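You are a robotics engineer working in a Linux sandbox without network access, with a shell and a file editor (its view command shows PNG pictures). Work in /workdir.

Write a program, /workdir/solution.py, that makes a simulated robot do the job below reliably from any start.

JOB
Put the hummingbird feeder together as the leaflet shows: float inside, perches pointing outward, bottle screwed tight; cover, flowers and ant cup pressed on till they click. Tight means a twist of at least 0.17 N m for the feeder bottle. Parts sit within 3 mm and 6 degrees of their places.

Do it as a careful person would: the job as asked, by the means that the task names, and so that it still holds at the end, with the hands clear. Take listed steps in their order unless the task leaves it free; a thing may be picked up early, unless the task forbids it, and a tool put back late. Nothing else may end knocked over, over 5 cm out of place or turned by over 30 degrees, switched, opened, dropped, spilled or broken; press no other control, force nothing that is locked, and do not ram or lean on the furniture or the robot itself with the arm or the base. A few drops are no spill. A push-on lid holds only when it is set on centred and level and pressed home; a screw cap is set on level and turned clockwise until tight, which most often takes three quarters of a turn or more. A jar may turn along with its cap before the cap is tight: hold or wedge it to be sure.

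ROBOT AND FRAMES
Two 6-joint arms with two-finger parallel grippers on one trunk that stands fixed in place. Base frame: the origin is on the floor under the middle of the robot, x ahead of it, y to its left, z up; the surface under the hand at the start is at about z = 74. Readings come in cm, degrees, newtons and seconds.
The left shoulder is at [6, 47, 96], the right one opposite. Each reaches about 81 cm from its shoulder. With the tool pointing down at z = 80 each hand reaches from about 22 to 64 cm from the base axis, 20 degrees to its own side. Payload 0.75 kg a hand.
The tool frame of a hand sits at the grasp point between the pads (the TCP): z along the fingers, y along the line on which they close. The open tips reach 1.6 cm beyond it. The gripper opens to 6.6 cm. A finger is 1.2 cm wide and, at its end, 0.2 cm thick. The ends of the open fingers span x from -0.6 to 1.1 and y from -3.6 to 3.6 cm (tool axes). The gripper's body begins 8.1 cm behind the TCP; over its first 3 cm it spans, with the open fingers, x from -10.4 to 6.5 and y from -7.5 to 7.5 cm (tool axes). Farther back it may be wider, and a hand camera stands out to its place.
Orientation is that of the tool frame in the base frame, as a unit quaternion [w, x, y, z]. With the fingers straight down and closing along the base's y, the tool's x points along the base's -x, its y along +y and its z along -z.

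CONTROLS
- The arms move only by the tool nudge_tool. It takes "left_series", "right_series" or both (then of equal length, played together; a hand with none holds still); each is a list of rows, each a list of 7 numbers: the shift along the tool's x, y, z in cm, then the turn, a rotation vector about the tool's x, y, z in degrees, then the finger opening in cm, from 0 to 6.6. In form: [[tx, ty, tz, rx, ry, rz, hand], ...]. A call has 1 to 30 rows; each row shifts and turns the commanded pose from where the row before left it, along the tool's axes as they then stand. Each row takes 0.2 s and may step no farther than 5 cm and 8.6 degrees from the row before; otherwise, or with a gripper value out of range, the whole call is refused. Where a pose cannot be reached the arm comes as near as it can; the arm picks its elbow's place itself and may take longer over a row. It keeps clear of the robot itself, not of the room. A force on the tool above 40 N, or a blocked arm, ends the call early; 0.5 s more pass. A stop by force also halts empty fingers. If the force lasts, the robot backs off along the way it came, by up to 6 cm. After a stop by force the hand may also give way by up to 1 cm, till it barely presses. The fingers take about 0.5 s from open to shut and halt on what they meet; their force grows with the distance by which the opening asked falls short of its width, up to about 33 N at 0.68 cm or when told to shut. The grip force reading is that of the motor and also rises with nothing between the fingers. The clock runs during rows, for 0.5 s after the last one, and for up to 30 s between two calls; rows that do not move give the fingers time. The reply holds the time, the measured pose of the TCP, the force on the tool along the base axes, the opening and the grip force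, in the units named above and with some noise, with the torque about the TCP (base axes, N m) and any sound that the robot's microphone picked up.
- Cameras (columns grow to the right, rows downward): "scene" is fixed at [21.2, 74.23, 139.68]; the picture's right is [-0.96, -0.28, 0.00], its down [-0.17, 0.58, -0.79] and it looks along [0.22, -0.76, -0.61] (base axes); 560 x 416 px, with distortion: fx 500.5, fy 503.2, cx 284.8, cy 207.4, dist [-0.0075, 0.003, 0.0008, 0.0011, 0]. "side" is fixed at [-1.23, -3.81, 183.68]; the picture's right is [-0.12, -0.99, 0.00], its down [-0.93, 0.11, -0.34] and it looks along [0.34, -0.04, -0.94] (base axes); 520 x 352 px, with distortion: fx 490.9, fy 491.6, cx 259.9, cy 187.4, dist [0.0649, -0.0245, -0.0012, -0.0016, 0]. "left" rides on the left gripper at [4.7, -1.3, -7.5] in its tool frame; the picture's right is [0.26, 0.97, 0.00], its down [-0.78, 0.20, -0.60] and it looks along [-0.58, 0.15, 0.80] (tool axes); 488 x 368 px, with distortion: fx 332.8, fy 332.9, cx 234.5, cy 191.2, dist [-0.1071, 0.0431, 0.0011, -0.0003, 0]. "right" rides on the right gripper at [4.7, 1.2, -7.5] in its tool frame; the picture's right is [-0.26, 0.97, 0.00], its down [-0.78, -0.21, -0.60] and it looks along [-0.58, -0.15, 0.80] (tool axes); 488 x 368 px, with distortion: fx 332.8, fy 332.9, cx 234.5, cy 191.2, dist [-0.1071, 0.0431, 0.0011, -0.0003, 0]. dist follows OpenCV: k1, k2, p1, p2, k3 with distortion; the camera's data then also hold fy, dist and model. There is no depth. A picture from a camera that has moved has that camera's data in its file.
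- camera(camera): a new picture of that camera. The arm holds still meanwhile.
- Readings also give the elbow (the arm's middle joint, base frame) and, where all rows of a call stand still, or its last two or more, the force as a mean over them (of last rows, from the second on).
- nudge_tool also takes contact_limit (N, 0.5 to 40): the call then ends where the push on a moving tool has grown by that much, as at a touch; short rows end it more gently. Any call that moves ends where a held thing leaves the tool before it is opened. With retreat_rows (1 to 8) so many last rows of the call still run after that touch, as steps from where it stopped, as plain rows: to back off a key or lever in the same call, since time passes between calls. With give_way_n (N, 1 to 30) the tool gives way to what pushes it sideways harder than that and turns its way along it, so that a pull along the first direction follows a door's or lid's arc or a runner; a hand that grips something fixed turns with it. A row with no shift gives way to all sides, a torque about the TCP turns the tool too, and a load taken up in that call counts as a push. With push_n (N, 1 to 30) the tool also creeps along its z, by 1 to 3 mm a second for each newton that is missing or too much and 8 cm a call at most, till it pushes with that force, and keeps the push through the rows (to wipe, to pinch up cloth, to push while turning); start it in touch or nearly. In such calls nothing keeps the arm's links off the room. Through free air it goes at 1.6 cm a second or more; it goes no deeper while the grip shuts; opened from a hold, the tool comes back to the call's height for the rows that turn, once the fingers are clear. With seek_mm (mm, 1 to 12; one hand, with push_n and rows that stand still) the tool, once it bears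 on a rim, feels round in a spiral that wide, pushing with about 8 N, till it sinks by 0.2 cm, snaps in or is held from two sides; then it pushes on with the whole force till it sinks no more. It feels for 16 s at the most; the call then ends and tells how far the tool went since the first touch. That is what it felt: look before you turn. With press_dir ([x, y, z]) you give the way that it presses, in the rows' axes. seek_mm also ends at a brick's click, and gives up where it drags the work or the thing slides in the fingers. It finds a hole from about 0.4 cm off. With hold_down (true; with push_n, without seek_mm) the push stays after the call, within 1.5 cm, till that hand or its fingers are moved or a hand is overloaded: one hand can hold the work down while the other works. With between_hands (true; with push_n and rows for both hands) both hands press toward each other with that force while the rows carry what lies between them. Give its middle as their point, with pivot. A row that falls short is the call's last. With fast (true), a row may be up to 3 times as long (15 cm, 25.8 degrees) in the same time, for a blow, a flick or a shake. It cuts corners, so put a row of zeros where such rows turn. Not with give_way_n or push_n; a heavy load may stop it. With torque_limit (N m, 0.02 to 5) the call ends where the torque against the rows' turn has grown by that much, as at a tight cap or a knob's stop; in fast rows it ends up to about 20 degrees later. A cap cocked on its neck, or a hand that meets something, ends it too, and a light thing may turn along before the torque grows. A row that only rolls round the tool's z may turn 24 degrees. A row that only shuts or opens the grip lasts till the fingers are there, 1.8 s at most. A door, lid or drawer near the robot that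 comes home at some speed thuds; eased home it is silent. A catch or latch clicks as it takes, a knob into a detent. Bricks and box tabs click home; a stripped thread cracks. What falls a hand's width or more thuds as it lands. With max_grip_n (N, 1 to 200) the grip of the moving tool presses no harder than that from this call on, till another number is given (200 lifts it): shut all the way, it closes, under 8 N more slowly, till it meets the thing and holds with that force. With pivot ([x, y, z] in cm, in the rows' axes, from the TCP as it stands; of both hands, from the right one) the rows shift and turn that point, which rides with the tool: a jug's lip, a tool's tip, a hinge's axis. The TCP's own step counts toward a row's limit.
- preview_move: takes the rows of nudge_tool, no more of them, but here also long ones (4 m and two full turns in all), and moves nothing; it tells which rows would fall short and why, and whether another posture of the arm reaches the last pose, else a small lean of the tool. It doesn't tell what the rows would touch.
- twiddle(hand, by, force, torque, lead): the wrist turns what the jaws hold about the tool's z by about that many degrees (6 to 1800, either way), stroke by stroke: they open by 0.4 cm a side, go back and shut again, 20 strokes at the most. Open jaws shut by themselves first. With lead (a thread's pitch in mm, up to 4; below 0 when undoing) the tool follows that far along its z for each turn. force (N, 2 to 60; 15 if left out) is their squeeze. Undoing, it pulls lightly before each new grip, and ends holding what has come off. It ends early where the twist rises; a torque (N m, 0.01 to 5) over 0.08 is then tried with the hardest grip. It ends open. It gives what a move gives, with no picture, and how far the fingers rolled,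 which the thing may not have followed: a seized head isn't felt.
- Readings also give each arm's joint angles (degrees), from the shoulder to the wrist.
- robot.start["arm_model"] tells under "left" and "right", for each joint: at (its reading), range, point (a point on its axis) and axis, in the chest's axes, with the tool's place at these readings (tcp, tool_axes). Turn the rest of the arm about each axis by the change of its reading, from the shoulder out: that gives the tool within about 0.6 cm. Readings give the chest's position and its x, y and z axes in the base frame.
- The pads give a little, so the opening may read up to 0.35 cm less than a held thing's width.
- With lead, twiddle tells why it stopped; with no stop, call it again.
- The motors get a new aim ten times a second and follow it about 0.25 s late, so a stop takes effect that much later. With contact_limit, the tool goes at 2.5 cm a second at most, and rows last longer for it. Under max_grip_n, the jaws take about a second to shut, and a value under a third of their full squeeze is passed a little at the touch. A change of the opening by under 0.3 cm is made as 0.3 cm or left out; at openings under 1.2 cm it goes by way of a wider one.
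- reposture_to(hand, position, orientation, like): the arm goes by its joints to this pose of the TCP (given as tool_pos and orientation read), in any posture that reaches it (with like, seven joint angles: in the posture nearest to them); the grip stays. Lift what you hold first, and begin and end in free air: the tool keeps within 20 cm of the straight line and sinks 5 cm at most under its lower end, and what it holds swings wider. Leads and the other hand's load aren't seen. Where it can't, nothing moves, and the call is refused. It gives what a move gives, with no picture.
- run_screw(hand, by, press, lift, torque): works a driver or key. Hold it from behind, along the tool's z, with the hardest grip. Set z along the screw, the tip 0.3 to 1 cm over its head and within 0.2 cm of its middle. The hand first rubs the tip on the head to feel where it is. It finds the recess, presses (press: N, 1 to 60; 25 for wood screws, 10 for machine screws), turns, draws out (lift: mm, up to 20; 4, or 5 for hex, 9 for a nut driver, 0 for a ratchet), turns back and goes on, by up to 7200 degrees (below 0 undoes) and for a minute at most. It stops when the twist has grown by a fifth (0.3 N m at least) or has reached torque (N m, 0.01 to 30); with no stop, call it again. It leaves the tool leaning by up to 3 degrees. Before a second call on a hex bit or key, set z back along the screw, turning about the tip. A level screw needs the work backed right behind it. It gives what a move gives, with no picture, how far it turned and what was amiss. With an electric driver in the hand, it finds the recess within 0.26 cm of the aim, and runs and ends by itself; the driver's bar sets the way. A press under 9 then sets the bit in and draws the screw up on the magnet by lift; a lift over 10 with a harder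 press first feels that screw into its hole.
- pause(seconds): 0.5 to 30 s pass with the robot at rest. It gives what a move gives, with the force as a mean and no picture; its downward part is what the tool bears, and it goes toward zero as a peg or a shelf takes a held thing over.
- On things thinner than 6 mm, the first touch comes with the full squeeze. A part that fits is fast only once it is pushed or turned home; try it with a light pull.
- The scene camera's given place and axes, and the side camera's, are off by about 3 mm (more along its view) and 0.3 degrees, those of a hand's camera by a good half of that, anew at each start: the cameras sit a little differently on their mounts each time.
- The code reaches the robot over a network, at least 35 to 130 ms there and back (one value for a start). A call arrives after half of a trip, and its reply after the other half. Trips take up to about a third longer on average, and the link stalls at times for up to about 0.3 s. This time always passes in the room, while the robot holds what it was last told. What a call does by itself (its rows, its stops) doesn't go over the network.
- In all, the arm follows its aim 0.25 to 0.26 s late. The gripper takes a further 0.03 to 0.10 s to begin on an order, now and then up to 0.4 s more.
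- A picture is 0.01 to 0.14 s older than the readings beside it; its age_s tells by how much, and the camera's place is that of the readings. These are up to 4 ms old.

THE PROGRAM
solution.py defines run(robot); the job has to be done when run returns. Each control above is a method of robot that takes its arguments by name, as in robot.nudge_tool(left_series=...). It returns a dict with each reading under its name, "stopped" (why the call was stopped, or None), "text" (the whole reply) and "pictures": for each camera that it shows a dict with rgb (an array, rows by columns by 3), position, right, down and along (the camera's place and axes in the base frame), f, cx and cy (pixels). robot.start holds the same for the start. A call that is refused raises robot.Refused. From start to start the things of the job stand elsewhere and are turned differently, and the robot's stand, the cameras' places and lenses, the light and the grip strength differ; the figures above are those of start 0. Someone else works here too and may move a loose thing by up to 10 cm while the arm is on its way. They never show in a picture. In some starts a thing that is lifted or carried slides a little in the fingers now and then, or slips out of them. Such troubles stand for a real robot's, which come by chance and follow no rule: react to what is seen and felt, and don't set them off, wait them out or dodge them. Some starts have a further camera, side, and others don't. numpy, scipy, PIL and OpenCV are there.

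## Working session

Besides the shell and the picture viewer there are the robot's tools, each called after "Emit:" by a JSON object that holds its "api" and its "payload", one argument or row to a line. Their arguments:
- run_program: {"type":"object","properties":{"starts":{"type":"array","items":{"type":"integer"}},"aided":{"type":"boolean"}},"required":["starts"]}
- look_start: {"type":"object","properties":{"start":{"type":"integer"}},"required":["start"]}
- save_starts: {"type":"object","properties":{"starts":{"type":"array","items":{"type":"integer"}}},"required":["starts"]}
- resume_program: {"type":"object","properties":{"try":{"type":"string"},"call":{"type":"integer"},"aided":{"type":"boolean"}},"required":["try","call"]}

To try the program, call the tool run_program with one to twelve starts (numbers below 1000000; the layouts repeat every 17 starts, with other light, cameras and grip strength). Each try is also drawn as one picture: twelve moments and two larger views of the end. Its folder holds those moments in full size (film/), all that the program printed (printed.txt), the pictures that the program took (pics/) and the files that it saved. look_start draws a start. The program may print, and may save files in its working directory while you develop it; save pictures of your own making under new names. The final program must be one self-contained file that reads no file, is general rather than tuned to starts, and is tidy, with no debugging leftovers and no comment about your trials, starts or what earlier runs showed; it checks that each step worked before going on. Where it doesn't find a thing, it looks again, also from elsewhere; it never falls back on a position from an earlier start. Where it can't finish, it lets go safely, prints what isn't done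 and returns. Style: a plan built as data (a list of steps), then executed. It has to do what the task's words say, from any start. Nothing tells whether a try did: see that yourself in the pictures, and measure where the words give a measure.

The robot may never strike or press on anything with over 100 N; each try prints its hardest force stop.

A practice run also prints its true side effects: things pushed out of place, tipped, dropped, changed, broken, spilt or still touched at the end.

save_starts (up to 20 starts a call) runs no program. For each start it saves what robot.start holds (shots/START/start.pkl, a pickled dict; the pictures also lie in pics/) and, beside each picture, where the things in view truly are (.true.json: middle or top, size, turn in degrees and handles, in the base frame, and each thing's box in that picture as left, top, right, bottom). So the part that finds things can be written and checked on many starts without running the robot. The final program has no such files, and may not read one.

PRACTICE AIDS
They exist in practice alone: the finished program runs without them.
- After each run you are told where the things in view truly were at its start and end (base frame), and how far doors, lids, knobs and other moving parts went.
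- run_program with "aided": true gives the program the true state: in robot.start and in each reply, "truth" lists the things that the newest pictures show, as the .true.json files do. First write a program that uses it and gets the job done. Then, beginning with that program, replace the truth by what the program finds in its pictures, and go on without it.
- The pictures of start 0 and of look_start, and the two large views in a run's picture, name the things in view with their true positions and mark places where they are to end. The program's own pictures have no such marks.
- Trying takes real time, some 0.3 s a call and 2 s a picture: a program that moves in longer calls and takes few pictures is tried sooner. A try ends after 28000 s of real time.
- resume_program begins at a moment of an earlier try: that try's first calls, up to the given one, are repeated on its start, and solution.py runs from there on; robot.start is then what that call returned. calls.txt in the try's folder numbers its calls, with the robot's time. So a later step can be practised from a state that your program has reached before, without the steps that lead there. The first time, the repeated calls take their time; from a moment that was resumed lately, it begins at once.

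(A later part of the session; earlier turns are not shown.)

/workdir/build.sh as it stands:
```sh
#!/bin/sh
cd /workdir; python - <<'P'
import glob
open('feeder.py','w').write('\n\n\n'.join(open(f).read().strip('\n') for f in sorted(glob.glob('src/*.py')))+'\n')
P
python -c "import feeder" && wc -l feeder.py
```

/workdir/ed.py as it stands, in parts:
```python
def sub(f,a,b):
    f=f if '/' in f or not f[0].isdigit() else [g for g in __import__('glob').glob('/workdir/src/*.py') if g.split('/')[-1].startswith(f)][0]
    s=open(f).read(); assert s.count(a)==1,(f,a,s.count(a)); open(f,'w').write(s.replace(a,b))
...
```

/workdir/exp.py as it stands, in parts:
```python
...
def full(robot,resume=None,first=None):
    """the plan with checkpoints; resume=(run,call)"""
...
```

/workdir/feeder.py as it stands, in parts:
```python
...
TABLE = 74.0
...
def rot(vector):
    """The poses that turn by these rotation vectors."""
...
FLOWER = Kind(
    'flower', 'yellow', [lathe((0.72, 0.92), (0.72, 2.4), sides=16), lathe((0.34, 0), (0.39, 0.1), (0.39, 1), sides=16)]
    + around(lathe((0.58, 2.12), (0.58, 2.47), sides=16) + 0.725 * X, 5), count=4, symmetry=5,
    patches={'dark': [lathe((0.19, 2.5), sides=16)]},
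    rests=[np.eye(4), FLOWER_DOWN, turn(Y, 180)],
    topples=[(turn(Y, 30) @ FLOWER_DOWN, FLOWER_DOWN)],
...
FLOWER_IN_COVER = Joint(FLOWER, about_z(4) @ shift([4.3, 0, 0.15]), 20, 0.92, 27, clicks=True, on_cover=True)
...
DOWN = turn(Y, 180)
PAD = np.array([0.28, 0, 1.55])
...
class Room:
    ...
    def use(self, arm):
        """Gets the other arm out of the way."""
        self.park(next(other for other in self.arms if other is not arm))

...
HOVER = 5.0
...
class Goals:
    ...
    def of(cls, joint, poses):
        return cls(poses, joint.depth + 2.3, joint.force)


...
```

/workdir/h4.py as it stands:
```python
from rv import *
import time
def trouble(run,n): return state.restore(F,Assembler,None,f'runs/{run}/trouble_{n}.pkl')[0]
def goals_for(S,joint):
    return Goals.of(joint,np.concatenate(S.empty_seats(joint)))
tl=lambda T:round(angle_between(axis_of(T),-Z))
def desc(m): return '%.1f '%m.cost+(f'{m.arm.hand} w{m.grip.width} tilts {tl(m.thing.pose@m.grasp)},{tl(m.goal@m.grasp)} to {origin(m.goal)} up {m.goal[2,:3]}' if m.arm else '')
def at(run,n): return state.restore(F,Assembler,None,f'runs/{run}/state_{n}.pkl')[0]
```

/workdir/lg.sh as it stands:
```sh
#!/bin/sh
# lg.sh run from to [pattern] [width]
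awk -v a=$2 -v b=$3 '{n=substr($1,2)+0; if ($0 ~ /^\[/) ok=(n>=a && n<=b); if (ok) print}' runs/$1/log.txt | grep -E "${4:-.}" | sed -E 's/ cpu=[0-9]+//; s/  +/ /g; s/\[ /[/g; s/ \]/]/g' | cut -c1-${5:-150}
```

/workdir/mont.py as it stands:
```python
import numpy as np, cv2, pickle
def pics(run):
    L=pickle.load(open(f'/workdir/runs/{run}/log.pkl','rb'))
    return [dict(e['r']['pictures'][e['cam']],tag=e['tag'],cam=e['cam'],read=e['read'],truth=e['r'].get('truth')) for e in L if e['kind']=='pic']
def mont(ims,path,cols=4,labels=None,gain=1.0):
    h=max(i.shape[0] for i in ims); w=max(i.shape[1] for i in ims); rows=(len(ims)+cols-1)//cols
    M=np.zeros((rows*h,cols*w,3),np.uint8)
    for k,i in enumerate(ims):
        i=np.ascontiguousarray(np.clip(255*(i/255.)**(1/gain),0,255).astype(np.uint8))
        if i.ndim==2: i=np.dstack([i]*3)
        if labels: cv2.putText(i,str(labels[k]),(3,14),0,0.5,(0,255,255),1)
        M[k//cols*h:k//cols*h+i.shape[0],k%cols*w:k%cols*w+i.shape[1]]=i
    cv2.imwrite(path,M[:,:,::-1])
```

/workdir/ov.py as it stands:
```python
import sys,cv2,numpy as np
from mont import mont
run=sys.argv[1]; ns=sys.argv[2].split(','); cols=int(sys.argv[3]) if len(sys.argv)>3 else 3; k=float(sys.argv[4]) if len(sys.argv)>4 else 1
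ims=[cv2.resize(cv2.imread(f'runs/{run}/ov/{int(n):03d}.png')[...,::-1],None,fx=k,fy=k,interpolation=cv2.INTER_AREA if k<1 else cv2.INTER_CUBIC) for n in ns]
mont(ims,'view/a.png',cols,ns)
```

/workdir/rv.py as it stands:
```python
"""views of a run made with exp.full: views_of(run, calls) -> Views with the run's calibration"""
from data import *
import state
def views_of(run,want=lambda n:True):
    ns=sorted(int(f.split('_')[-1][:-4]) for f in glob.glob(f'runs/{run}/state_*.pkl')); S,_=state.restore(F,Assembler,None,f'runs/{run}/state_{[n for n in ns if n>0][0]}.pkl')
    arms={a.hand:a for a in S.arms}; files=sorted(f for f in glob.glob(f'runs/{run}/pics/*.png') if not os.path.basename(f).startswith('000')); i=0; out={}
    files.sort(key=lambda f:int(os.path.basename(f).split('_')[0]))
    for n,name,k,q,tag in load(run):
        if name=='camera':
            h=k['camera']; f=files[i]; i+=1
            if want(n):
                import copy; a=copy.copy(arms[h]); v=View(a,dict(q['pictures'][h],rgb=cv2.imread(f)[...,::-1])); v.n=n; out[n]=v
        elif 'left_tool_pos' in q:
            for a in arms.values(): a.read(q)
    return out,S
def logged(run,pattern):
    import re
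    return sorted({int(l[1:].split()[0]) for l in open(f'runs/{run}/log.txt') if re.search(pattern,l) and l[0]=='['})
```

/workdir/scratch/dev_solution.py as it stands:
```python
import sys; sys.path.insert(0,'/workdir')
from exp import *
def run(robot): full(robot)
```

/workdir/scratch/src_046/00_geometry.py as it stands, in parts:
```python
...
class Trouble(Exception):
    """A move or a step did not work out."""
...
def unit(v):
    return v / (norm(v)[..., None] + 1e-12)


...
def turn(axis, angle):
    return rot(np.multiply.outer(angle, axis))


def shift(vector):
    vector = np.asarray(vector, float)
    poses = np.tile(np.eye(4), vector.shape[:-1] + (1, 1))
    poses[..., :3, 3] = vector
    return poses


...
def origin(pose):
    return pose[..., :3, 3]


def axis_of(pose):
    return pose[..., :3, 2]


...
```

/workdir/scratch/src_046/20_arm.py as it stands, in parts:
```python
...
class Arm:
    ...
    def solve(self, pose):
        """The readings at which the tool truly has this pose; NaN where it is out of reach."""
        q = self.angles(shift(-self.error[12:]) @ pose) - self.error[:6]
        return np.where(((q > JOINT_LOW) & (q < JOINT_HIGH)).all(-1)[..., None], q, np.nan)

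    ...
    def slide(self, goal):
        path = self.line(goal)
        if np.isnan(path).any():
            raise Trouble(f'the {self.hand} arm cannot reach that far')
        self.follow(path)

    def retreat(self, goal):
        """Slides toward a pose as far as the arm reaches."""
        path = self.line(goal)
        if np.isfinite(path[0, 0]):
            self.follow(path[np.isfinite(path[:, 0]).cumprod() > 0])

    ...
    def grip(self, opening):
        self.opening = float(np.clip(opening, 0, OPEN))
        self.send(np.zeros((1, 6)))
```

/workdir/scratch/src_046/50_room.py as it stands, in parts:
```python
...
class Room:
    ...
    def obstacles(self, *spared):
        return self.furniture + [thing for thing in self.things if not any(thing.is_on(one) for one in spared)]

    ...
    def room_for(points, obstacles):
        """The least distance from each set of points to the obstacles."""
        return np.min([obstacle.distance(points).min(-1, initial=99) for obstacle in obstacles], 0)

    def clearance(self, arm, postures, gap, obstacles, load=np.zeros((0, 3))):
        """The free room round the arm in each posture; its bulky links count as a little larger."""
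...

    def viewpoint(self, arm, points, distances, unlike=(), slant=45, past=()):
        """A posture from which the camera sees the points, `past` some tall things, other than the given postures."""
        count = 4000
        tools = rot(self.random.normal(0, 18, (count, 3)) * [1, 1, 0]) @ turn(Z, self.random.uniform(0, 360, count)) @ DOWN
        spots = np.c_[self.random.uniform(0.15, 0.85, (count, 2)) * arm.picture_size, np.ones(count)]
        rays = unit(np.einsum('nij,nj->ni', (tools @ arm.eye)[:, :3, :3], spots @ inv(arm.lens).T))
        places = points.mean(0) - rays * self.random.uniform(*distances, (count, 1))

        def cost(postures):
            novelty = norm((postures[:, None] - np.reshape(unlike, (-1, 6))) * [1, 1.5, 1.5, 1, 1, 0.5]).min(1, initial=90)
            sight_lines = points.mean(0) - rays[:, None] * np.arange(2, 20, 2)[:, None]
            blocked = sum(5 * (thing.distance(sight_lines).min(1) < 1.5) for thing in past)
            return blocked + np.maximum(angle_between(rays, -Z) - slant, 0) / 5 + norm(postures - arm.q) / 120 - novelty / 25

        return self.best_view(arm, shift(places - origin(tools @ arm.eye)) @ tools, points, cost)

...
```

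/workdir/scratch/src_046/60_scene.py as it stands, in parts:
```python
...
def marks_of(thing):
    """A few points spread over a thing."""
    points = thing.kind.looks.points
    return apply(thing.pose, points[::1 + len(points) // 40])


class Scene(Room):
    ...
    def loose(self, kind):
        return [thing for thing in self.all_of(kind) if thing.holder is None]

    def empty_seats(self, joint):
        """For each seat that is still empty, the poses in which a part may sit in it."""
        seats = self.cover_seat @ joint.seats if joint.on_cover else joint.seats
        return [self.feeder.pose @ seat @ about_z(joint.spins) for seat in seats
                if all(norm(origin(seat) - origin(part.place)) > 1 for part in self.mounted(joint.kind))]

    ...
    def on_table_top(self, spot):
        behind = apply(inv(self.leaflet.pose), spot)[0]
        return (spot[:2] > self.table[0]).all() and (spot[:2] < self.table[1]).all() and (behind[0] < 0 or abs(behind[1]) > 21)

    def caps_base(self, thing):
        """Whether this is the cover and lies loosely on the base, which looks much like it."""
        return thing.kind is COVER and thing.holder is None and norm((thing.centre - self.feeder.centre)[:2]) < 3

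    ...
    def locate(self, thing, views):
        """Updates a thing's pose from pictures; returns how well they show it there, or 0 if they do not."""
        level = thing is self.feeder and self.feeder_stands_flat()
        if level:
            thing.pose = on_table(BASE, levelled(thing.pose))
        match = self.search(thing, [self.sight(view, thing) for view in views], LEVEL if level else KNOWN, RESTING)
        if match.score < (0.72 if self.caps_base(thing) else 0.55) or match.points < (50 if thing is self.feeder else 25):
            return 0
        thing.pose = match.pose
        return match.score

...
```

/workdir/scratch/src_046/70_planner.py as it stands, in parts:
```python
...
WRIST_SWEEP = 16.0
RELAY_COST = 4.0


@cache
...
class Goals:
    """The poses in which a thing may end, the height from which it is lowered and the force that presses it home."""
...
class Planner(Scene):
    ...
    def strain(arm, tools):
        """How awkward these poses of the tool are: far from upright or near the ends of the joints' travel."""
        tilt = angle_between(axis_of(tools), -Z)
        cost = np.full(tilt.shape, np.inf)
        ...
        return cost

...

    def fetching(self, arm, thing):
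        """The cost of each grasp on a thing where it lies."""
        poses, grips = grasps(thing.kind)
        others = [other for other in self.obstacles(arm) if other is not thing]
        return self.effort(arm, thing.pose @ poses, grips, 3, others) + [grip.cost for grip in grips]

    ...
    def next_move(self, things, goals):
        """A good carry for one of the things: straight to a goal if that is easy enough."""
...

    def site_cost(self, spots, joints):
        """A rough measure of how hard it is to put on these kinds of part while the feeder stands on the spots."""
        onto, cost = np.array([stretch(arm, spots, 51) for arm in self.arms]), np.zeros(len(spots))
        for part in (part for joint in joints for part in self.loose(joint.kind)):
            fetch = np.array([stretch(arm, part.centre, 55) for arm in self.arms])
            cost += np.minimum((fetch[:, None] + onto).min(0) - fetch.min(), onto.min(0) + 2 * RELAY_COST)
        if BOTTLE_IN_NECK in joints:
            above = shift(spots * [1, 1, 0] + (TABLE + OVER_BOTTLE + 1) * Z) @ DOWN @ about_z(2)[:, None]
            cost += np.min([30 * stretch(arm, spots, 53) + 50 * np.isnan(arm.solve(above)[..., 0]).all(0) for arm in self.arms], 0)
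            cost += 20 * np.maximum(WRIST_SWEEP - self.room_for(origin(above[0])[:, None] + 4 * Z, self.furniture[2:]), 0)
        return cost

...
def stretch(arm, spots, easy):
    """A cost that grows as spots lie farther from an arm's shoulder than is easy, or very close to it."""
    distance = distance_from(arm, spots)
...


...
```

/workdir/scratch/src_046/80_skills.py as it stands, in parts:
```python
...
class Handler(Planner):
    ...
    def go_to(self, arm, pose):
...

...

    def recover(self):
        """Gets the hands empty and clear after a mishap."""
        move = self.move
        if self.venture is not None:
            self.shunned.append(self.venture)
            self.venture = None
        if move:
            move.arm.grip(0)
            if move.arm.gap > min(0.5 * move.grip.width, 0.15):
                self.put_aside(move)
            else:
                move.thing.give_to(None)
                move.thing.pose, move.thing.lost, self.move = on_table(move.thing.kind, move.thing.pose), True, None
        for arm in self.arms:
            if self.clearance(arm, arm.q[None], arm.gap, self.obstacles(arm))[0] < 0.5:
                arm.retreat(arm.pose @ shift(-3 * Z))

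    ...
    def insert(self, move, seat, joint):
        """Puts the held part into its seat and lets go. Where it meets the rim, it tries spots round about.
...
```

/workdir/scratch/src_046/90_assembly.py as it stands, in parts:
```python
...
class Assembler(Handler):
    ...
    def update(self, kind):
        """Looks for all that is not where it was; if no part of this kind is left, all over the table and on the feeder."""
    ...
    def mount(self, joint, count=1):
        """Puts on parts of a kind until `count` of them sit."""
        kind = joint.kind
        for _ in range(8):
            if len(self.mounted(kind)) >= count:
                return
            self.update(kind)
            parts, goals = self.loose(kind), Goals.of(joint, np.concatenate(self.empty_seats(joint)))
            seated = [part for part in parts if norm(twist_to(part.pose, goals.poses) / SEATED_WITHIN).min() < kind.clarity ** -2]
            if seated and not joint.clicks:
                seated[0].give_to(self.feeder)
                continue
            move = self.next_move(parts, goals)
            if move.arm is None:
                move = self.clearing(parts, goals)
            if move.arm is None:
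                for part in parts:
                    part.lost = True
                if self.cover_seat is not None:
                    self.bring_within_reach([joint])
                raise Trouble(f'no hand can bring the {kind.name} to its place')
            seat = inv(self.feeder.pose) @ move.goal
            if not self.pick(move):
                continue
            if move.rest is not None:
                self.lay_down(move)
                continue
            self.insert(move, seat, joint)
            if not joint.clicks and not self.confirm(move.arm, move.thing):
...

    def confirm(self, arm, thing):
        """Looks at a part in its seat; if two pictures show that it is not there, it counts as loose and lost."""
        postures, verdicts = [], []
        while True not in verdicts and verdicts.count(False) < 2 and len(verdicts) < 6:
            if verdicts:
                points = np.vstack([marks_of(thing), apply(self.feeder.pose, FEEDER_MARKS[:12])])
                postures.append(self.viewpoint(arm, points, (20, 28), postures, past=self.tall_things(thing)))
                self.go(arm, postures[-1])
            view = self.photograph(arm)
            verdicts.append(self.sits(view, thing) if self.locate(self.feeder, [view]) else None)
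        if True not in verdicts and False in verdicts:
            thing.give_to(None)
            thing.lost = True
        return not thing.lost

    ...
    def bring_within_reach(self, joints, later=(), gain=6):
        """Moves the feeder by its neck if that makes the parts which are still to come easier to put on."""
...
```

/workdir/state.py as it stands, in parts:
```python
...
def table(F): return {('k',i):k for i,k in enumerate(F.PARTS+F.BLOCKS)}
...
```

```bash
cd /workdir && cat ed.py && python - <<'E'
from ed import *
sub('70','''    def site_cost(self, spots, joints):''','''    def shove(self, thing):
        """The best stroke of shut fingers that pushes a part along the table toward more room: the arm and its poses."""
        count, others, centre = 3000, self.obstacles(thing), thing.centre * [1, 1, 0] + (TABLE + 0.7) * Z
        ways = turn(Z, self.random.uniform(0, 360, count))[:, :3, 0]
        tips = centre + (((marks_of(thing) - centre) @ ways.T).min(0) - 1.2)[:, None] * ways
        tools = shift(tips) @ self.leaning_tools(count, 25) @ shift(-PAD)
        strokes = shift(np.linspace(0, SHOVE + 1.2, 5)[:, None, None] * ways) @ tools
        strokes = np.concatenate([[strokes[0] @ shift(-HOVER * Z)], strokes, [strokes[-1] @ shift(-HOVER * Z)]])
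        track = centre + np.linspace(0, SHOVE, 6)[:, None] * ways[:, None]
        allowed = self.room_for(track, others[1:]) > min(self.room_for(centre[None], others[1:]), thing.kind.looks.radius) - 0.2
        allowed &= [self.on_table_top(spot) for spot in centre + 2 * SHOVE * ways]
        room = np.minimum(self.room_for(track[:, -1:], others[1:]), self.room_for(track[:, -1:] + 10 * Z, others[1:]) - 3)
        costs = np.where(allowed, [self.strain(arm, strokes).max(0) + stretch(arm, track[:, -1], 48) for arm in self.arms], np.inf)
        costs -= np.minimum(room, 6)
        for k, index in np.transpose(np.unravel_index(np.argsort(costs, None)[:np.isfinite(costs).sum()], costs.shape)):
            arm, postures = self.arms[k], self.arms[k].solve(strokes[:, index])
            if min(self.clearance(arm, postures, 0, others).min(), self.clearance(arm, postures[:2], 0, [thing]).min()) > 0.3:
                return arm, strokes[:, index]
        raise Trouble(f'no hand gets at the {thing.kind.name}')

    def site_cost(self, spots, joints):''')
sub('70','RELAY_COST = 4.0\n','RELAY_COST = 4.0\nSHOVE = 4.5\n')
sub('50','''        count = 4000
        tools = rot(self.random.normal(0, 18, (count, 3)) * [1, 1, 0]) @ turn(Z, self.random.uniform(0, 360, count)) @ DOWN
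''','''        count = 4000
        tools = self.leaning_tools(count, 18)
''')
sub('50','''    def viewpoint(self,''','''    def leaning_tools(self, count, lean):
        """Turns of the tool, drawn at random, in which it points down and leans by about this much."""
        return rot(self.random.normal(0, lean, (count, 3)) * [1, 1, 0]) @ turn(Z, self.random.uniform(0, 360, count)) @ DOWN

    def viewpoint(self,''')
sub('80','''    def recover(self):''','''    def push_out(self, thing):
        """Pushes a part that no hand can take where it lies a little way along the table."""
        arm, (hover, start, *_, end, clear) = self.shove(thing)
        self.use(arm)
        arm.grip(0)
        self.go_to(arm, hover)
        arm.slide(start)
        thing.pose, thing.lost = shift(SHOVE * unit(origin(end) - origin(start))) @ thing.pose, True
        arm.slide(end)
        arm.retreat(clear)

    def recover(self):''')
sub('90','''                for part in parts:
                    part.lost = True
                if self.cover_seat is not None:
                    self.bring_within_reach([joint])
                raise Trouble''','''                self.make_way(joint)
                raise Trouble''')
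sub('90','''    def confirm(self, arm, thing):''','''    def make_way(self, joint):
        """Looks anew at the parts which no hand can bring to their place; if that does not help, moves the feeder or one of them."""
        for part in self.loose(joint.kind):
            part.lost = True
        self.update(joint.kind)
        if self.cover_seat is not None:
            self.bring_within_reach([joint])
        parts = self.loose(joint.kind)
        if self.next_move(parts, self.goals_of(joint)).arm is None:
            self.push_out(parts[self.random.integers(len(parts))])

    def confirm(self, arm, thing):''')
sub('90','''Goals.of(joint, np.concatenate(self.empty_seats(joint)))''','''self.goals_of(joint)''')
sub('70','''    def fetching(self, arm, thing):''','''    def goals_of(self, joint):
        return Goals.of(joint, np.concatenate(self.empty_seats(joint)))

    def fetching(self, arm, thing):''')
E
./build.sh; cat > n1.py <<'E'
from h4 import *
S=trouble('046_start185',319)
fl=S.loose(FLOWER)[0]
for i in range(4):
    t=time.time(); arm,st=S.shove(fl); print(arm.hand,origin(st@shift(PAD))[[1,-2]].round(1).tolist(),tl(st[1]),axis_of(st[1]).round(2),round(time.time()-t,1))
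    old=fl.pose; fl.pose=shift(SHOVE*unit(origin(st[-2])-origin(st[1])))@old
    print('   then',desc(S.next_move([fl],S.goals_of(FLOWER_IN_COVER)))); fl.pose=old
E
python n1.py
```

```text
def sub(f,a,b):
    f=f if '/' in f or not f[0].isdigit() else [g for g in __import__('glob').glob('/workdir/src/*.py') if g.split('/')[-1].startswith(f)][0]
    s=open(f).read(); assert s.count(a)==1,(f,a,s.count(a)); open(f,'w').write(s.replace(a,b))
def between(f,a,b,new):
    f=f if '/' in f or not f[0].isdigit() else [g for g in __import__('glob').glob('/workdir/src/*.py') if g.split('/')[-1].startswith(f)][0]
    s=open(f).read(); assert s.count(a)==1,(f,a,s.count(a)); i=s.index(a); j=s.index(b,i+1) if b else len(s); open(f,'w').write(s[:i]+new+s[j:])
2264 feeder.py
left [[57.4, 32.0, 74.7], [51.7, 32.4, 74.7]] 32 [ 0.12 -0.52 -0.85] 2.6
   then 6.9 left w2.54 tilts 38,30 to [44.4   9.88 76.22] up [ 0. -0.  1.]
left [[57.3, 30.8, 74.7], [52.6, 34.1, 74.7]] 32 [ 0.09 -0.53 -0.84] 1.1
   then 5.8 left w2.54 tilts 38,30 to [44.4   9.88 76.22] up [-0.  0.  1.]
left [[57.4, 32.0, 74.7], [51.7, 32.4, 74.7]] 23 [ 0.21 -0.34 -0.92] 2.0
   then 6.9 left w2.54 tilts 38,30 to [44.4   9.88 76.22] up [ 0. -0.  1.]
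left [[57.3, 31.1, 74.7], [52.4, 33.8, 74.7]] 38 [ 0.03 -0.61 -0.79] 1.6
   then 6.3 left w2.54 tilts 38,30 to [44.4   9.88 76.22] up [-0.  0.  1.]
```

```bash
cd /workdir && cat > solution.py <<'E'
import sys; sys.path.insert(0,'/workdir')
from exp import *
def run(robot): full(robot,resume=('046_start185',302))
E
cat state.py; sed -n '300,304p' runs/046_start185/calls.txt | cut -c1-150
```

```text
"""pickling the workshop for resume"""
import pickle, numpy as np
def table(F): return {('k',i):k for i,k in enumerate(F.PARTS+F.BLOCKS)}
def save(F,S,path,extra=None):
    T={id(k):n for n,k in table(F).items()}; rb=S.arms[0].robot
    class P(pickle.Pickler):
        def persistent_id(s,o): return 'robot' if o is rb else T.get(id(o))
    P(open(path,'wb')).dump((S.__dict__,extra))
def restore(F,cls,robot,path):
    T=table(F)
    class U(pickle.Unpickler):
        def persistent_load(s,n): return robot if n=='robot' else T[n]
    S=cls.__new__(cls); d,extra=U(open(path,'rb')).load(); S.__dict__.update(d)
    for a in S.arms: a.__dict__.setdefault('sounds',F.Counter())
    S.__dict__.setdefault('shunned',[]); S.__dict__.setdefault('venture',None)
    return S,extra
300 407.7 s nudge_tool
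301 408.6 s nudge_tool
302 410.0 s nudge_tool
303 419.8 s nudge_tool
304 422.9 s nudge_tool
```

Emit:
{"api": "resume_program", "payload": {
  "try": "046_start185",
  "call": 302,
  "aided": true
}}

```text
start 185: the program ran to its end; ended at 1092 s after 513 calls; force stops 0; side effects: none; picture: runs/047_start185/film.png
truly, at the start (base frame, cm): feeder base middle [40.0, 9.9, 75.3], turned -92.0 degrees; feeder float middle [55.0, 37.5, 74.9], turned 56.0 degrees; feeder perch middle [25.6, 10.2, 74.5], turned -161.0 degrees; feeder perch middle [23.3, -38.2, 74.5], turned -147.0 degrees; feeder perch middle [28.3, -30.5, 74.5], turned 90.0 degrees; feeder perch middle [21.7, -26.1, 74.5], turned -3.0 degrees; feeder cover middle [32.9, 48.1, 75.5], turned -95.0 degrees; feeder flower middle [49.3, 43.9, 75.2], turned -26.0 degrees; feeder flower middle [33.5, 36.7, 75.2], turned 129.0 degrees; feeder flower middle [48.7, 30.7, 75.2], turned 123.0 degrees; feeder flower middle [29.0, 32.4, 75.2], turned 91.0 degrees; feeder bottle middle [25.9, 22.7, 76.6], turned -98.0 degrees; ant cup middle [52.6, -19.4, 75.9], turned 58.0 degrees; bottle block middle [42.5, -11.0, 74.9], turned -90.0 degrees; perch block middle [28.5, -18.0, 74.9], turned -90.0 degrees; flower block middle [43.5, 34.0, 74.8], turned -90.0 degrees
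truly, at the end (base frame, cm): feeder base middle [47.8, -33.3, 75.3], turned 167.0 degrees; feeder float middle [47.8, -33.3, 75.3], turned -153.0 degrees; feeder perch middle [56.5, -35.3, 75.8], turned -13.0 degrees; feeder perch middle [39.0, -31.3, 75.8], turned 167.0 degrees; feeder perch middle [45.8, -42.0, 75.8], turned -102.0 degrees; feeder perch middle [49.7, -24.6, 75.8], turned 77.0 degrees; feeder cover middle [47.8, -33.3, 77.5], turned -97.0 degrees; feeder flower middle [48.3, -29.0, 77.5], turned 101.0 degrees; feeder flower middle [43.4, -32.7, 77.5], turned 136.0 degrees; feeder flower middle [47.3, -37.5, 77.5], turned 83.0 degrees; feeder flower middle [52.1, -33.9, 77.5], turned -78.0 degrees; feeder bottle middle [47.8, -33.3, 83.5], turned -12.0 degrees; ant cup middle [47.8, -33.3, 90.8], turned 44.0 degrees; flower block middle [43.5, 34.0, 74.8], turned -90.0 degrees
done
```

```bash
cd /workdir; cp scratch/dev_solution.py solution.py; ./lg.sh 047_start185 302 420 "STEP|MOVE|PRINT|locate flower|send|grip" 200; echo; ./lg.sh 046_start180 440 600 "STEP|MOVE|PRINT|SINK|measure|send|grip" 170
```

```text
[302 t=410] STEP 7 press flower 4 on
[302 t=410] MOVE next_move inf
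[302 t=410] MOVE next_move inf
[302 t=410] MOVE next_move inf
[302 t=410] MOVE next_move inf
[302 t=410] MOVE next_move inf
[302 t=410] MOVE clearing inf
[305 t=423] locate flower 0.6552310817673945 [0.02 -0.03 -0.06 -0.3 0.18 -0.93] score 0.66 share 0.76 pts 57 ERR [0.1 -0.1 -0.2] tilt 67/68
[307 t=426] locate flower 0.6610962301587301 [-0.06 0.02 -0.04 -0.28 0.63 0.6] score 0.66 share 0.67 pts 106 ERR [0. -0.1 -0.2] tilt 66/68
[307 t=426] MOVE better_site inf
[307 t=426] MOVE next_move inf
[308 t=432] grip left 0.0 [-1.5 0.5 1.2] 25.7
[312 t=443] PRINT no hand can bring the flower to its place
[315 t=445] locate flower 0.7534402852049911 [-0.51 0.26 0.05 0.81 -1.65 -28.9] score 0.75 share 0.69 pts 70 ERR [-0. -0.1 0.] tilt 68/68
[317 t=448] locate flower 0.7685464819325043 [0.04 0.06 0.13 0.04 0.33 -0.62] score 0.77 share 0.70 pts 142 ERR [0. -0.1 0.2] tilt 68/68
[317 t=448] MOVE next_move 5.5 flower left w 2.54 tilts 38 30 from [50.01 33.75 74.87] up [-0.75 0.54 0.38] to [44.4 9.88 76.22] 
[320 t=459] locate flower 0.8845464353142137 [0.07 -0.04 -0.14 -0.13 0.3 0.28] score 0.88 share 0.88 pts 86 ERR [0.1 -0.1 0.] tilt 67/68
[323 t=461] locate flower 0.8696167386365607 [0.01 -0.03 -0.08 -0.5 0.41 -0.47] score 0.87 share 0.85 pts 182 ERR [0.1 -0.1 -0.] tilt 67/68
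[325 t=463] grip left 2.35 [-2. 1.1 1.1] 32.4
[352 t=490] STEP 8 stand the feeder where the other parts reach it
[352 t=490] MOVE better_site -6.7 feeder right w 3.9 tilts 22 23 from [40.36 9.41 76.53] up [0. 0. 1.] to [47. -33.6 74.] 
[362 t=519] grip right 3.85 [1.1 1.4 -0.1] 32.3
[373 t=534] STEP 9 set perch 1 in, pointing outward
[373 t=534] MOVE next_move 2.0 perch right w 1.3 tilts 28 10 from [28.09 -30.68 74.56] up [-0.61 -0. 0.79] to [47.08 -41.02 76.64] 
[380 t=544] grip right 1.28 [-0.2 0.3 0.3] 33.3
[410 t=575] STEP 10 set perch 2 in, pointing outward
[410 t=575] MOVE next_move 2.2 perch right w 1.3 tilts 33 5 from [21.42 -26.13 74.56] up [-0.61 -0. 0.79] to [47.18 -26.04 76.59] 
[417 t=584] grip right 1.28 [-0.4 -0.1 1.3] 33.0

[447 t=514] SINK 0.64 snapped 0 0.19,0.10,0.70/-3,4,-0 0.25,0.12,0.67/1,-1,0 0.24,0.14,0.64/-0,1,4 0.23,0.11,0.65/1,-2,2
[457 t=523] SINK 0.64 snapped 0 0.25,-0.07,0.65/-3,5,3 0.29,-0.12,0.64/-1,3,5 0.29,-0.20,0.64/-1,1,11 0.31,-0.24,0.65/-3,4,6
[461 t=527] measure_held flower 0.83/84 [-0.01 -0.02 0.02 0.09 -0.3 -0.04] ERR [0. 0.3 -0.1] tilt 1/3
[464 t=530] measure_held flower 0.37/37 [-0.01 0.01 0. -0.18 0.34 -0.04] ERR [-0. 0.3 -0.1] tilt 1/3
[475 t=541] SINK 0.66 snapped 0 0.05,0.05,0.96/-2,5,1 0.04,-0.09,0.76/-2,4,0 0.05,-0.20,0.67/0,-1,5 0.09,-0.25,0.66/-1,-1,10 0.09,-0.26,0.66/-0,-0,9 0.10,-0.28,0.66/-3,5,
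[486 t=550] SINK 0.69 snapped 0 -0.01,0.09,0.79/-0,1,0 -0.04,0.07,0.69/-2,5,3 -0.03,0.01,0.69/-1,2,4 -0.02,0.00,0.69/-1,2,6 -0.02,-0.00,0.68/-2,4,3
[496 t=559] SINK 0.68 snapped 0 -0.06,0.28,0.70/0,-2,2 0.07,0.15,0.69/-2,4,4 0.11,0.09,0.68/-3,3,5 0.08,0.15,0.70/-1,3,1
[508 t=569] SINK 0.67 snapped 0 -0.01,-0.00,1.01/-2,4,1 -0.01,0.02,0.76/-2,2,0 0.01,-0.10,0.68/-2,2,2 0.01,-0.10,0.67/-1,2,2 0.03,-0.12,0.67/-3,5,8 0.04,-0.13,0.67/-0,-2,
[518 t=578] SINK 0.69 snapped 0 0.04,-0.00,1.02/-1,1,1 -0.00,-0.06,0.70/-0,2,1 0.02,-0.19,0.70/-1,-1,2 0.06,-0.19,0.69/-0,0,5 0.09,-0.22,0.69/-1,2,5
[529 t=588] SINK 0.67 snapped 0 -0.04,-0.12,1.17/-2,4,-0 -0.10,-0.03,0.81/-1,2,1 -0.03,0.00,0.79/-1,1,1 0.02,-0.03,0.67/0,0,9 0.02,-0.04,0.67/-1,1,4 0.01,-0.02,0.67/-1,2,
[541 t=599] SINK 0.68 snapped 0 -0.03,0.07,1.18/-2,4,0 0.03,0.12,0.93/-3,4,2 0.02,0.10,0.86/-1,1,1 0.10,0.06,0.77/-2,3,0 0.09,0.05,0.76/-2,3,1 0.10,0.03,0.69/-1,0,2 0.11,
[551 t=608] SINK 0.68 snapped 0 0.07,-0.04,0.92/-2,3,0 0.03,-0.05,0.70/-2,4,1 0.07,-0.06,0.69/-3,5,4 0.11,-0.09,0.68/-3,5,6 0.14,-0.18,0.70/-3,4,3
[553 t=610] PRINT the flower does not go home
[554 t=610] grip left 2.31 [0.7 -0.6 -1.5] 32.3
[557 t=618] measure_held flower 0.75/75 [0.01 -0.01 -0.02 0.23 0.06 0.21] ERR [-0.1 0. -0.1] tilt 0/3
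[564 t=626] MOVE next_move 2.3 flower right w 2.48 tilts 22 22 from [36.48 9.73 75.1] up [-0.01 -0. 1.] to [43.47 -7.43 76.38] 
[572 t=643] grip right 2.31 [-1.9 -4.7 1.4] 33.0
[574 t=645] measure_held flower 0.86/84 [0.12 -0.03 0.08 0.08 -0.33 0.05] ERR [-0. 0.2 -0.1] tilt 1/1
[576 t=649] measure_held flower 0.78/73 [0.06 -0.01 0.06 0.68 0.36 -0.01] ERR [-0. 0.3 0.1] tilt 4/3
[579 t=652] measure_held flower 0.69/60 [0.03 0. -0.01 0.1 -0.09 0.04] ERR [-0.1 0.3 -0.] tilt 0/1
[596 t=668] SINK -0.02 snapped 1 -0.02,0.05,1.27/0,-0,1 0.02,0.08,1.04/-2,-2,-0 -0.08,0.00,0.75/-2,-2,0 -0.08,-0.02,0.57/-2,-1,2 -0.14,-0.04,0.22/-1,-1,1 -0.11,-0.04,0.12
[599 t=671] STEP 8 stand the feeder where the other parts reach it
[599 t=671] MOVE better_site inf
[599 t=671] STEP 9 set perch 1 in, pointing outward
[599 t=671] MOVE next_move 2.0 perch right w 1.3 tilts 28 10 from [29.8 0.34 74.56] up [-0.61 -0. 0.79] to [39.87 -0.09 76.64] 
```

```bash
cd /workdir && ./lg.sh 046_start180 330 470 "STEP|MOVE|PRINT|SINK|measure|locate|send|grip" 190; python ov.py 046_start180 461,464,576,579 2
```

```text
[335 t=414] SINK 0.62 snapped 0 0.05,0.02,0.89/-0,-0,1 0.04,0.05,0.75/-3,3,1 0.04,0.06,0.63/-1,2,1 0.04,0.06,0.61/-2,4,3 0.13,-0.07,0.62/-0,-2,4 0.12,-0.06,0.62/-2,2,1
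[346 t=424] SINK 0.60 snapped 0 -0.04,0.03,0.61/1,-2,2 -0.03,-0.01,0.61/-2,4,2 0.06,-0.14,0.61/-2,4,2 0.09,-0.16,0.60/0,-4,6 0.09,-0.15,0.61/-1,-1,5
[358 t=434] SINK 0.62 snapped 0 0.07,-0.05,0.99/-0,1,-1 0.03,0.07,0.86/-1,2,1 0.01,0.09,0.63/-2,5,1 0.05,0.05,0.63/-1,0,3 0.05,0.05,0.62/-2,2,4 0.05,0.04,0.63/-0,1,2
[368 t=443] SINK 0.61 snapped 0 -0.06,0.01,0.92/1,-1,1 -0.13,0.02,0.66/-0,0,2 -0.07,-0.04,0.61/-3,4,4 -0.06,-0.05,0.62/-3,3,3
[372 t=446] measure_held flower 0.83/84 [0.05 -0.04 0.08 -0. -0.23 -0.13] ERR [-0. 0.3 -0.] tilt 2/4
[372 t=446] locate feeder 0.7308254842583035 [0.49 -0.12 -0.12 0.28 0.13 0.14] score 0.73 share 0.62 pts 121 ERR [-0.3 0.1 0.1] tilt 0/0
[375 t=449] measure_held flower 0.50/50 [-0. 0. 0. 0.14 0.2 -0.25] ERR [0. 0.3 -0.] tilt 0/2
[375 t=449] locate feeder 0.6513943534419517 [-0.34 0.04 0.16 -0.2 -0.16 -2.45] score 0.65 share 0.37 pts 59 ERR [-0.7 0.2 0.2] tilt 0/0
[385 t=459] SINK 0.65 snapped 0 -0.06,-0.01,0.89/-0,1,0 0.02,-0.01,0.66/1,-1,1 0.04,-0.06,0.66/-1,1,3 0.08,-0.14,0.65/-3,6,6 0.10,-0.15,0.65/-2,3,2
[397 t=469] SINK 0.65 snapped 0 -0.01,-0.03,0.98/-2,3,1 0.02,0.16,0.82/-3,4,1 0.07,0.14,0.64/-1,5,1 0.13,0.04,0.65/-3,4,2 0.11,0.05,0.65/-1,3,3 0.12,0.06,0.66/-1,0,3
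[407 t=478] SINK 0.65 snapped 0 -0.06,-0.04,0.92/-1,2,1 -0.10,-0.09,0.75/-2,1,2 -0.12,-0.07,0.64/-3,4,3 -0.03,-0.15,0.70/-1,1,1 -0.02,-0.16,0.66/-2,2,2 0.09,-0.15,0.65/-0,2,4 0.06,-0.15,0.66
[419 t=489] SINK 0.63 snapped 0 0.03,-0.00,1.21/-2,4,2 0.01,-0.01,1.10/-2,2,1 -0.16,-0.02,0.74/-2,4,1 -0.14,-0.03,0.63/-1,4,1 -0.10,-0.08,0.63/-3,5,3 -0.10,-0.07,0.63/-1,0,2
[429 t=498] SINK 0.62 snapped 0 0.07,0.09,0.98/0,1,1 0.05,-0.01,0.93/-1,2,1 -0.07,-0.05,0.64/-2,3,2 0.06,-0.17,0.64/-2,2,0 0.10,-0.17,0.64/-1,0,3 0.10,-0.19,0.62/-1,0,12 0.11,-0.18,0.63/-2,2
[437 t=506] SINK 0.64 snapped 0 -0.05,-0.25,1.21/-2,1,1 -0.12,-0.17,0.86/1,-2,1 -0.12,-0.11,0.66/-2,5,2 -0.06,-0.16,0.66/-2,5,2 -0.01,-0.22,0.64/-1,1,4 -0.01,-0.19,0.65/-1,2,3
[447 t=514] SINK 0.64 snapped 0 0.19,0.10,0.70/-3,4,-0 0.25,0.12,0.67/1,-1,0 0.24,0.14,0.64/-0,1,4 0.23,0.11,0.65/1,-2,2
[457 t=523] SINK 0.64 snapped 0 0.25,-0.07,0.65/-3,5,3 0.29,-0.12,0.64/-1,3,5 0.29,-0.20,0.64/-1,1,11 0.31,-0.24,0.65/-3,4,6
[461 t=527] measure_held flower 0.83/84 [-0.01 -0.02 0.02 0.09 -0.3 -0.04] ERR [0. 0.3 -0.1] tilt 1/3
[461 t=527] locate feeder 0.7332058479296404 [0.3 -0.07 -0.11 0.14 0.11 2.39] score 0.73 share 0.62 pts 121 ERR [-0.3 0.2 0.1] tilt 0/0
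[464 t=530] measure_held flower 0.37/37 [-0.01 0.01 0. -0.18 0.34 -0.04] ERR [-0. 0.3 -0.1] tilt 1/3
[464 t=530] locate feeder 0.5988693780446358 [-0.28 0.06 0.08 -0.12 -0.25 -0.46] score 0.60 share 0.31 pts 54 ERR [-0.6 0.2 0.2] tilt 0/0
```

View /workdir/view/a.png

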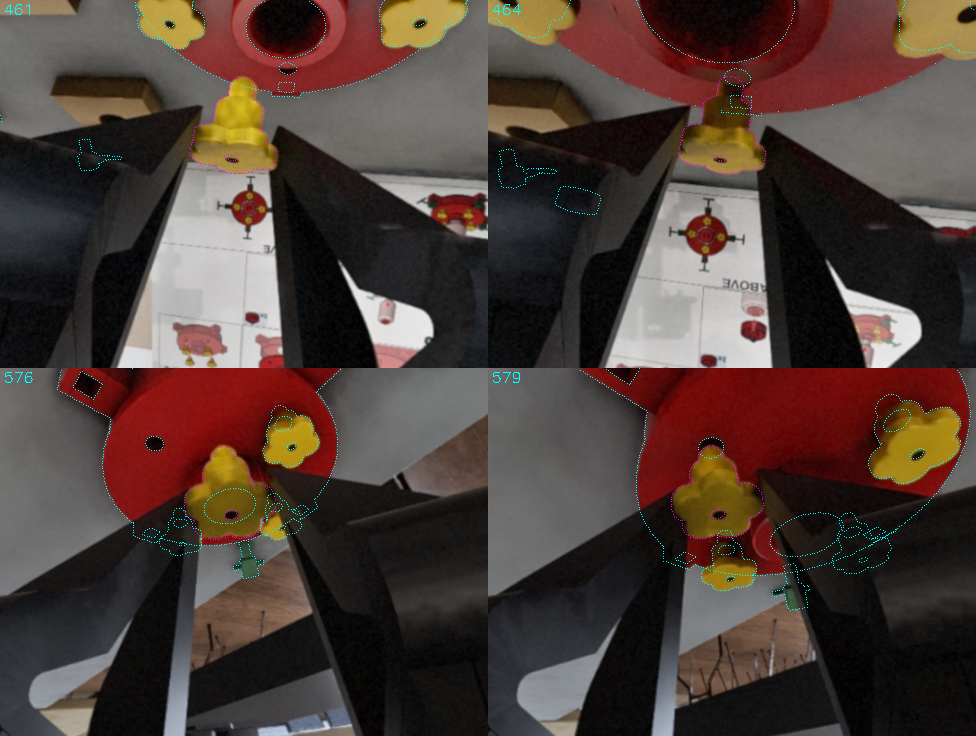

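```bash
cd /workdir && cat > n2.py <<'E'
import glob,re,numpy as np
rows=[]
for f in sorted(glob.glob('runs/03[5-9]_*/log.txt')+glob.glob('runs/046_*/log.txt')):
    prev=None
    for l in open(f):
        m=re.match(r'\[(\d+) .*?\] locate (feeder|base) ([\d.]+) \[(.*?)\] score ([\d.]+) share ([\d.]+) pts (\d+) ERR \[(.*?)\]',l)
        if not m: continue
        r=float(m[3]); ch=np.array(m[4].split(),float); e=np.array(m[8].split(),float)
        if r>0 and np.hypot(*ch[:2])<1: rows.append((float(m[5]),float(m[6]),int(m[7]),np.hypot(*(e[:2]-ch[:2])),np.hypot(*e[:2]),abs(ch[5]),np.hypot(*ch[:2])))
R=np.array(rows); print(len(R))
for lo,hi in ((0,.35),(.35,.45),(.45,.55),(.55,.65),(.65,.75),(.75,.85),(.85,1.01)):
  for pl,ph in ((0,90),(90,150),(150,9999)):
    s=R[(R[:,1]>=lo)&(R[:,1]<hi)&(R[:,2]>=pl)&(R[:,2]<ph)]
    if len(s): print(lo,hi,pl,len(s),'before %.2f after %.2f  p90 before %.2f after %.2f  change %.2f p90 %.2f yaw %.1f'%(s[:,3].mean(),s[:,4].mean(),*np.percentile(s[:,3:5],90,axis=0),s[:,6].mean(),np.percentile(s[:,6],90),s[:,5].mean()))
E
python n2.py; sed -n '/^def fit/,$p' src/30_vision.py; sed -n '1,110p' src/35_recognition.py
```

```text
2624
0 0.35 0 2 before 0.28 after 0.63  p90 before 0.34 after 0.63  change 0.36 p90 0.41 yaw 1.2
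0.35 0.45 0 2 before 0.35 after 0.78  p90 before 0.38 after 0.81  change 0.44 p90 0.51 yaw 1.3
0.45 0.55 0 9 before 0.42 after 0.42  p90 before 0.67 after 0.80  change 0.09 p90 0.21 yaw 0.4
0.45 0.55 90 2 before 0.36 after 0.30  p90 before 0.39 after 0.31  change 0.09 p90 0.12 yaw 13.4
0.45 0.55 150 1 before 0.15 after 0.00  p90 before 0.15 after 0.00  change 0.15 p90 0.15 yaw 0.1
0.55 0.65 0 30 before 0.48 after 0.49  p90 before 0.88 after 0.84  change 0.07 p90 0.15 yaw 0.6
0.55 0.65 90 28 before 0.58 after 0.54  p90 before 1.08 after 1.13  change 0.17 p90 0.37 yaw 2.7
0.55 0.65 150 6 before 0.34 after 0.32  p90 before 0.54 after 0.48  change 0.05 p90 0.09 yaw 1.7
0.65 0.75 0 43 before 0.41 after 0.40  p90 before 0.77 after 0.71  change 0.11 p90 0.22 yaw 0.8
0.65 0.75 90 105 before 0.43 after 0.41  p90 before 0.74 after 0.72  change 0.11 p90 0.23 yaw 0.8
0.65 0.75 150 60 before 0.44 after 0.44  p90 before 0.70 after 0.71  change 0.06 p90 0.13 yaw 0.2
0.75 0.85 0 62 before 0.41 after 0.39  p90 before 0.64 after 0.58  change 0.15 p90 0.30 yaw 0.6
0.75 0.85 90 227 before 0.42 after 0.42  p90 before 0.74 after 0.75  change 0.10 p90 0.21 yaw 0.5
0.75 0.85 150 253 before 0.40 after 0.39  p90 before 0.71 after 0.69  change 0.07 p90 0.18 yaw 0.3
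0.85 1.01 0 406 before 0.45 after 0.44  p90 before 0.87 after 0.82  change 0.09 p90 0.19 yaw 0.6
0.85 1.01 90 591 before 0.41 after 0.39  p90 before 0.73 after 0.72  change 0.09 p90 0.18 yaw 0.3
0.85 1.01 150 797 before 0.41 after 0.40  p90 before 0.76 after 0.72  change 0.09 p90 0.21 yaw 0.2
def fit(sights, kind, pose, spread, reaches=(8, 5, 3, 2, 2), axes=np.eye(3), worth=np.inf):
    """Fits a model to the edges in (view, hidden pixels) pairs.

    `spread` tells how far it may stray along and about the `axes`; the edges count as `worth` points at the most.
    """
    start, both = pose, np.kron(np.eye(2), axes)
    prior = both @ np.diag(1 / np.square(spread)) @ both.T
    for reach in reaches:
        rows = np.vstack([view.misfit(kind, pose, hidden, reach) for view, hidden in sights])
        slopes, offsets, found, step = rows[:, :6], rows[:, 6], rows[:, 7], np.zeros(6)
        for _ in range(4):
            weights = found / (1 + ((offsets - slopes @ step) / max(reach / 3, 0.6)) ** 2) / max(reach / 3, 1) ** 2
            weights *= min(1, worth / (found.sum() + 1))
            firmness = (slopes.T * weights) @ slopes
            step = np.linalg.solve(firmness + prior, (slopes.T * weights) @ offsets - prior @ twist_to(start, pose))
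        pose = twisted(pose, step)
    agree = int((found * (np.abs(offsets - slopes @ step) < 1.2)).sum())
    return Match(pose, firmness, agree / max(len(rows), 1), agree)


def remove_cast(arm, views):
    """Balances a camera's colours so that the table in front of the robot is grey."""
    spots = grid(np.arange(32, 48), np.arange(-40, 50), [TABLE])[:, None]
    pixels = np.vstack([sample(view.image, view.pixels(spots))[sample(view.blocked, view.pixels(spots)) == 0]
                        for view in views]) + 1
    cast = np.median(pixels / pixels.mean(1, keepdims=True), axis=0)
    arm.cast = arm.cast * cast
    for view in views:
        view.image /= cast
# ---------------------------------------------------------------- recognition

ANY_TURN = shift(np.zeros((900, 3)))
ANY_TURN[:, :3, :3] = Rotation.random(900, random_state=1).as_matrix()


def blobs(view, colour, hidden):
    """Connected patches of a colour, as masks."""
    mask = view.coloured(colour) & (1 - hidden)
    count, labels = cv2.connectedComponents(grown(mask, 4 if colour == 'green' else 1))
    areas = np.bincount(labels[mask > 0], minlength=count)
    return [filled(mask & (labels == label)) for label in np.flatnonzero(areas > 40)]


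def middle(mask):
    moments = cv2.moments(mask)
    return np.array([moments['m10'], moments['m01']]) / max(moments['m00'], 1e-9)


def overlap(a, b, hidden):
    return np.count_nonzero(a & b & (1 - hidden)) / max(np.count_nonzero((a | b) & (1 - hidden)), 1)


def on_table(kind, poses):
    """The poses raised or lowered till the part touches the table."""
    return shift(np.multiply.outer(TABLE - apply(poses, kind.bulk.points)[..., 2].min(-1), Z)) @ poses


def levelled(pose):
    """The pose turned the shortest way till its axis is upright."""
    return aligned(pose, axis_of(pose), Z)


def spun_like(kind, pose, before):
    """Of the poses that look the same, the one most like an earlier one or, for a part on its side, like its rests."""
    spins = pose @ about_z(kind.symmetry or 720)
    if abs(pose[2, 2]) < 0.8:
        return spins[(spins[:, 2, :3] @ np.sum(kind.rests, 0)[2, :3]).argmax()]
    return spins[norm(twist_to(spins, before)[:, 3:]).argmin()]


def resting_turns(kind):
    """The ways in which a part can lie on the table, in steps of yaw."""
    turns = []
    for rest in kind.rests:
        level = abs(rest[2, 2]) > 0.99
        span = 360 if not level else 360 / kind.symmetry if kind.symmetry and kind is not COVER else 1
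        turns.append(turn(Z, np.arange(0, span, 15)) @ rest)
    return np.concatenate(turns)


def guesses(view, kind, blob, hidden, turns):
    """The few poses on the table, out of these turns, whose silhouettes lie best over the blob."""
    centre, eye = middle(blob), inv(view.camera)
    turns = on_table(kind, turns)
    centres = apply(turns, kind.looks.centre)[:, 0]
    distance = norm(view.on_level(centre, centres[0, 2]) - origin(view.camera))
    zoom = 24 * distance / (kind.looks.radius * view.lens[0, 0])
    window = np.c_[zoom * np.eye(2), 40 - zoom * centre]
    lens, size = window @ view.lens, np.array([80, 80])
    blob = cv2.warpAffine(blob, window, (80, 80))
    hidden = cv2.warpAffine(hidden, window, (80, 80), borderValue=1)
    aims = np.tile(centre, (len(turns), 1))
    for _ in range(3):
        poses = shift(view.on_level(aims, centres[:, 2]) - centres) @ turns
        shapes = [silhouette(lens, size, eye @ pose, kind.solids) & (1 - hidden) for pose in poses]
        aims += [(middle(blob) - middle(shape)) / zoom * shape.any() for shape in shapes]
    scores = np.array([overlap(shape, blob, hidden) for shape in shapes])
    return [poses[index] for index in np.argsort(-scores)[:3 + len(turns) // 150]
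            if scores[index] > max(0.3, scores.max() - 0.12)]


def spun_to_holes(view, kind, pose):
    """The pose turned about its axis so that the part's holes lie on dark spots."""
    poses = pose @ turn(Z, np.arange(-45, 45))
    spots = view.pixels(apply(poses, np.mean(kind.patches['dark'], axis=1)))
    brightness = sample(view.image, spots).sum(-1)
    brightness = np.minimum(brightness / (np.median(brightness, axis=0) + 1), 1.1)
    return poses[np.where(sample(view.blocked, spots) == 0, brightness, 1).sum(1).argmin()]


def in_sight(view, kind, pose, hidden):
    """The share of a part's outline that is not hidden."""
    points, _ = view.outline(pose, kind.solids)
    return np.mean(sample(hidden, project(view.lens, points)[:, None]) == 0) if len(points) else 0.0


def likeness(sights, kind, pose, reach):
    """How well a part's silhouette agrees with the patch of its colour, from 0 to 1."""
    shapes = [view.covered(pose, kind.solids) for view, _ in sights]
    colours = [filled(view.coloured(kind.colour) & grown(shape, reach)) for (view, _), shape in zip(sights, shapes)]
    return overlap(np.vstack(shapes), np.vstack(colours), np.vstack([hidden for _, hidden in sights]))


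def refine(sights, kind, pose, spread):
    """Fits a part from a rough pose, and scores the result from 0 to 1 by its edges and its colour."""
    view = sights[-1][0]
    reach = int(np.clip(0.2 * kind.looks.radius * view.lens[0, 0] / norm(origin(pose) - origin(view.camera)), 3, 18))
    match = fit(sights, kind, pose, spread, (reach, reach // 2 + 1, reach // 3 + 2, 3, 2))
    if kind is COVER:
        match = fit(sights, kind, spun_to_holes(view, kind, match.pose), spread, (3, 2))
    match.score = (match.share + likeness(sights, kind, match.pose, reach)) / 2
    match.score -= 0.03 * (match.pose[2, 2] < 0.5 and kind is not BOTTLE)
    return match


def best_of(matches):
    return max(matches, key=lambda match: match.score, default=Match(None, None, 0, 0))
```

```bash
cd /workdir && python - <<'E'
from ed import *
sub('60','''        if match.score < (0.72 if self.caps_base(thing) else 0.55) or match.points < (50 if thing is self.feeder else 25):
''','''        scant = match.points < 50 or match.share < 0.45 if thing is self.feeder else match.points < 25
        if scant or match.score < (0.72 if self.caps_base(thing) else 0.55):
''')
E
./build.sh; cp -r src scratch/src_048; cat solution.py
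```

```text
2265 feeder.py
import sys; sys.path.insert(0,'/workdir')
from exp import *
def run(robot): full(robot)
```

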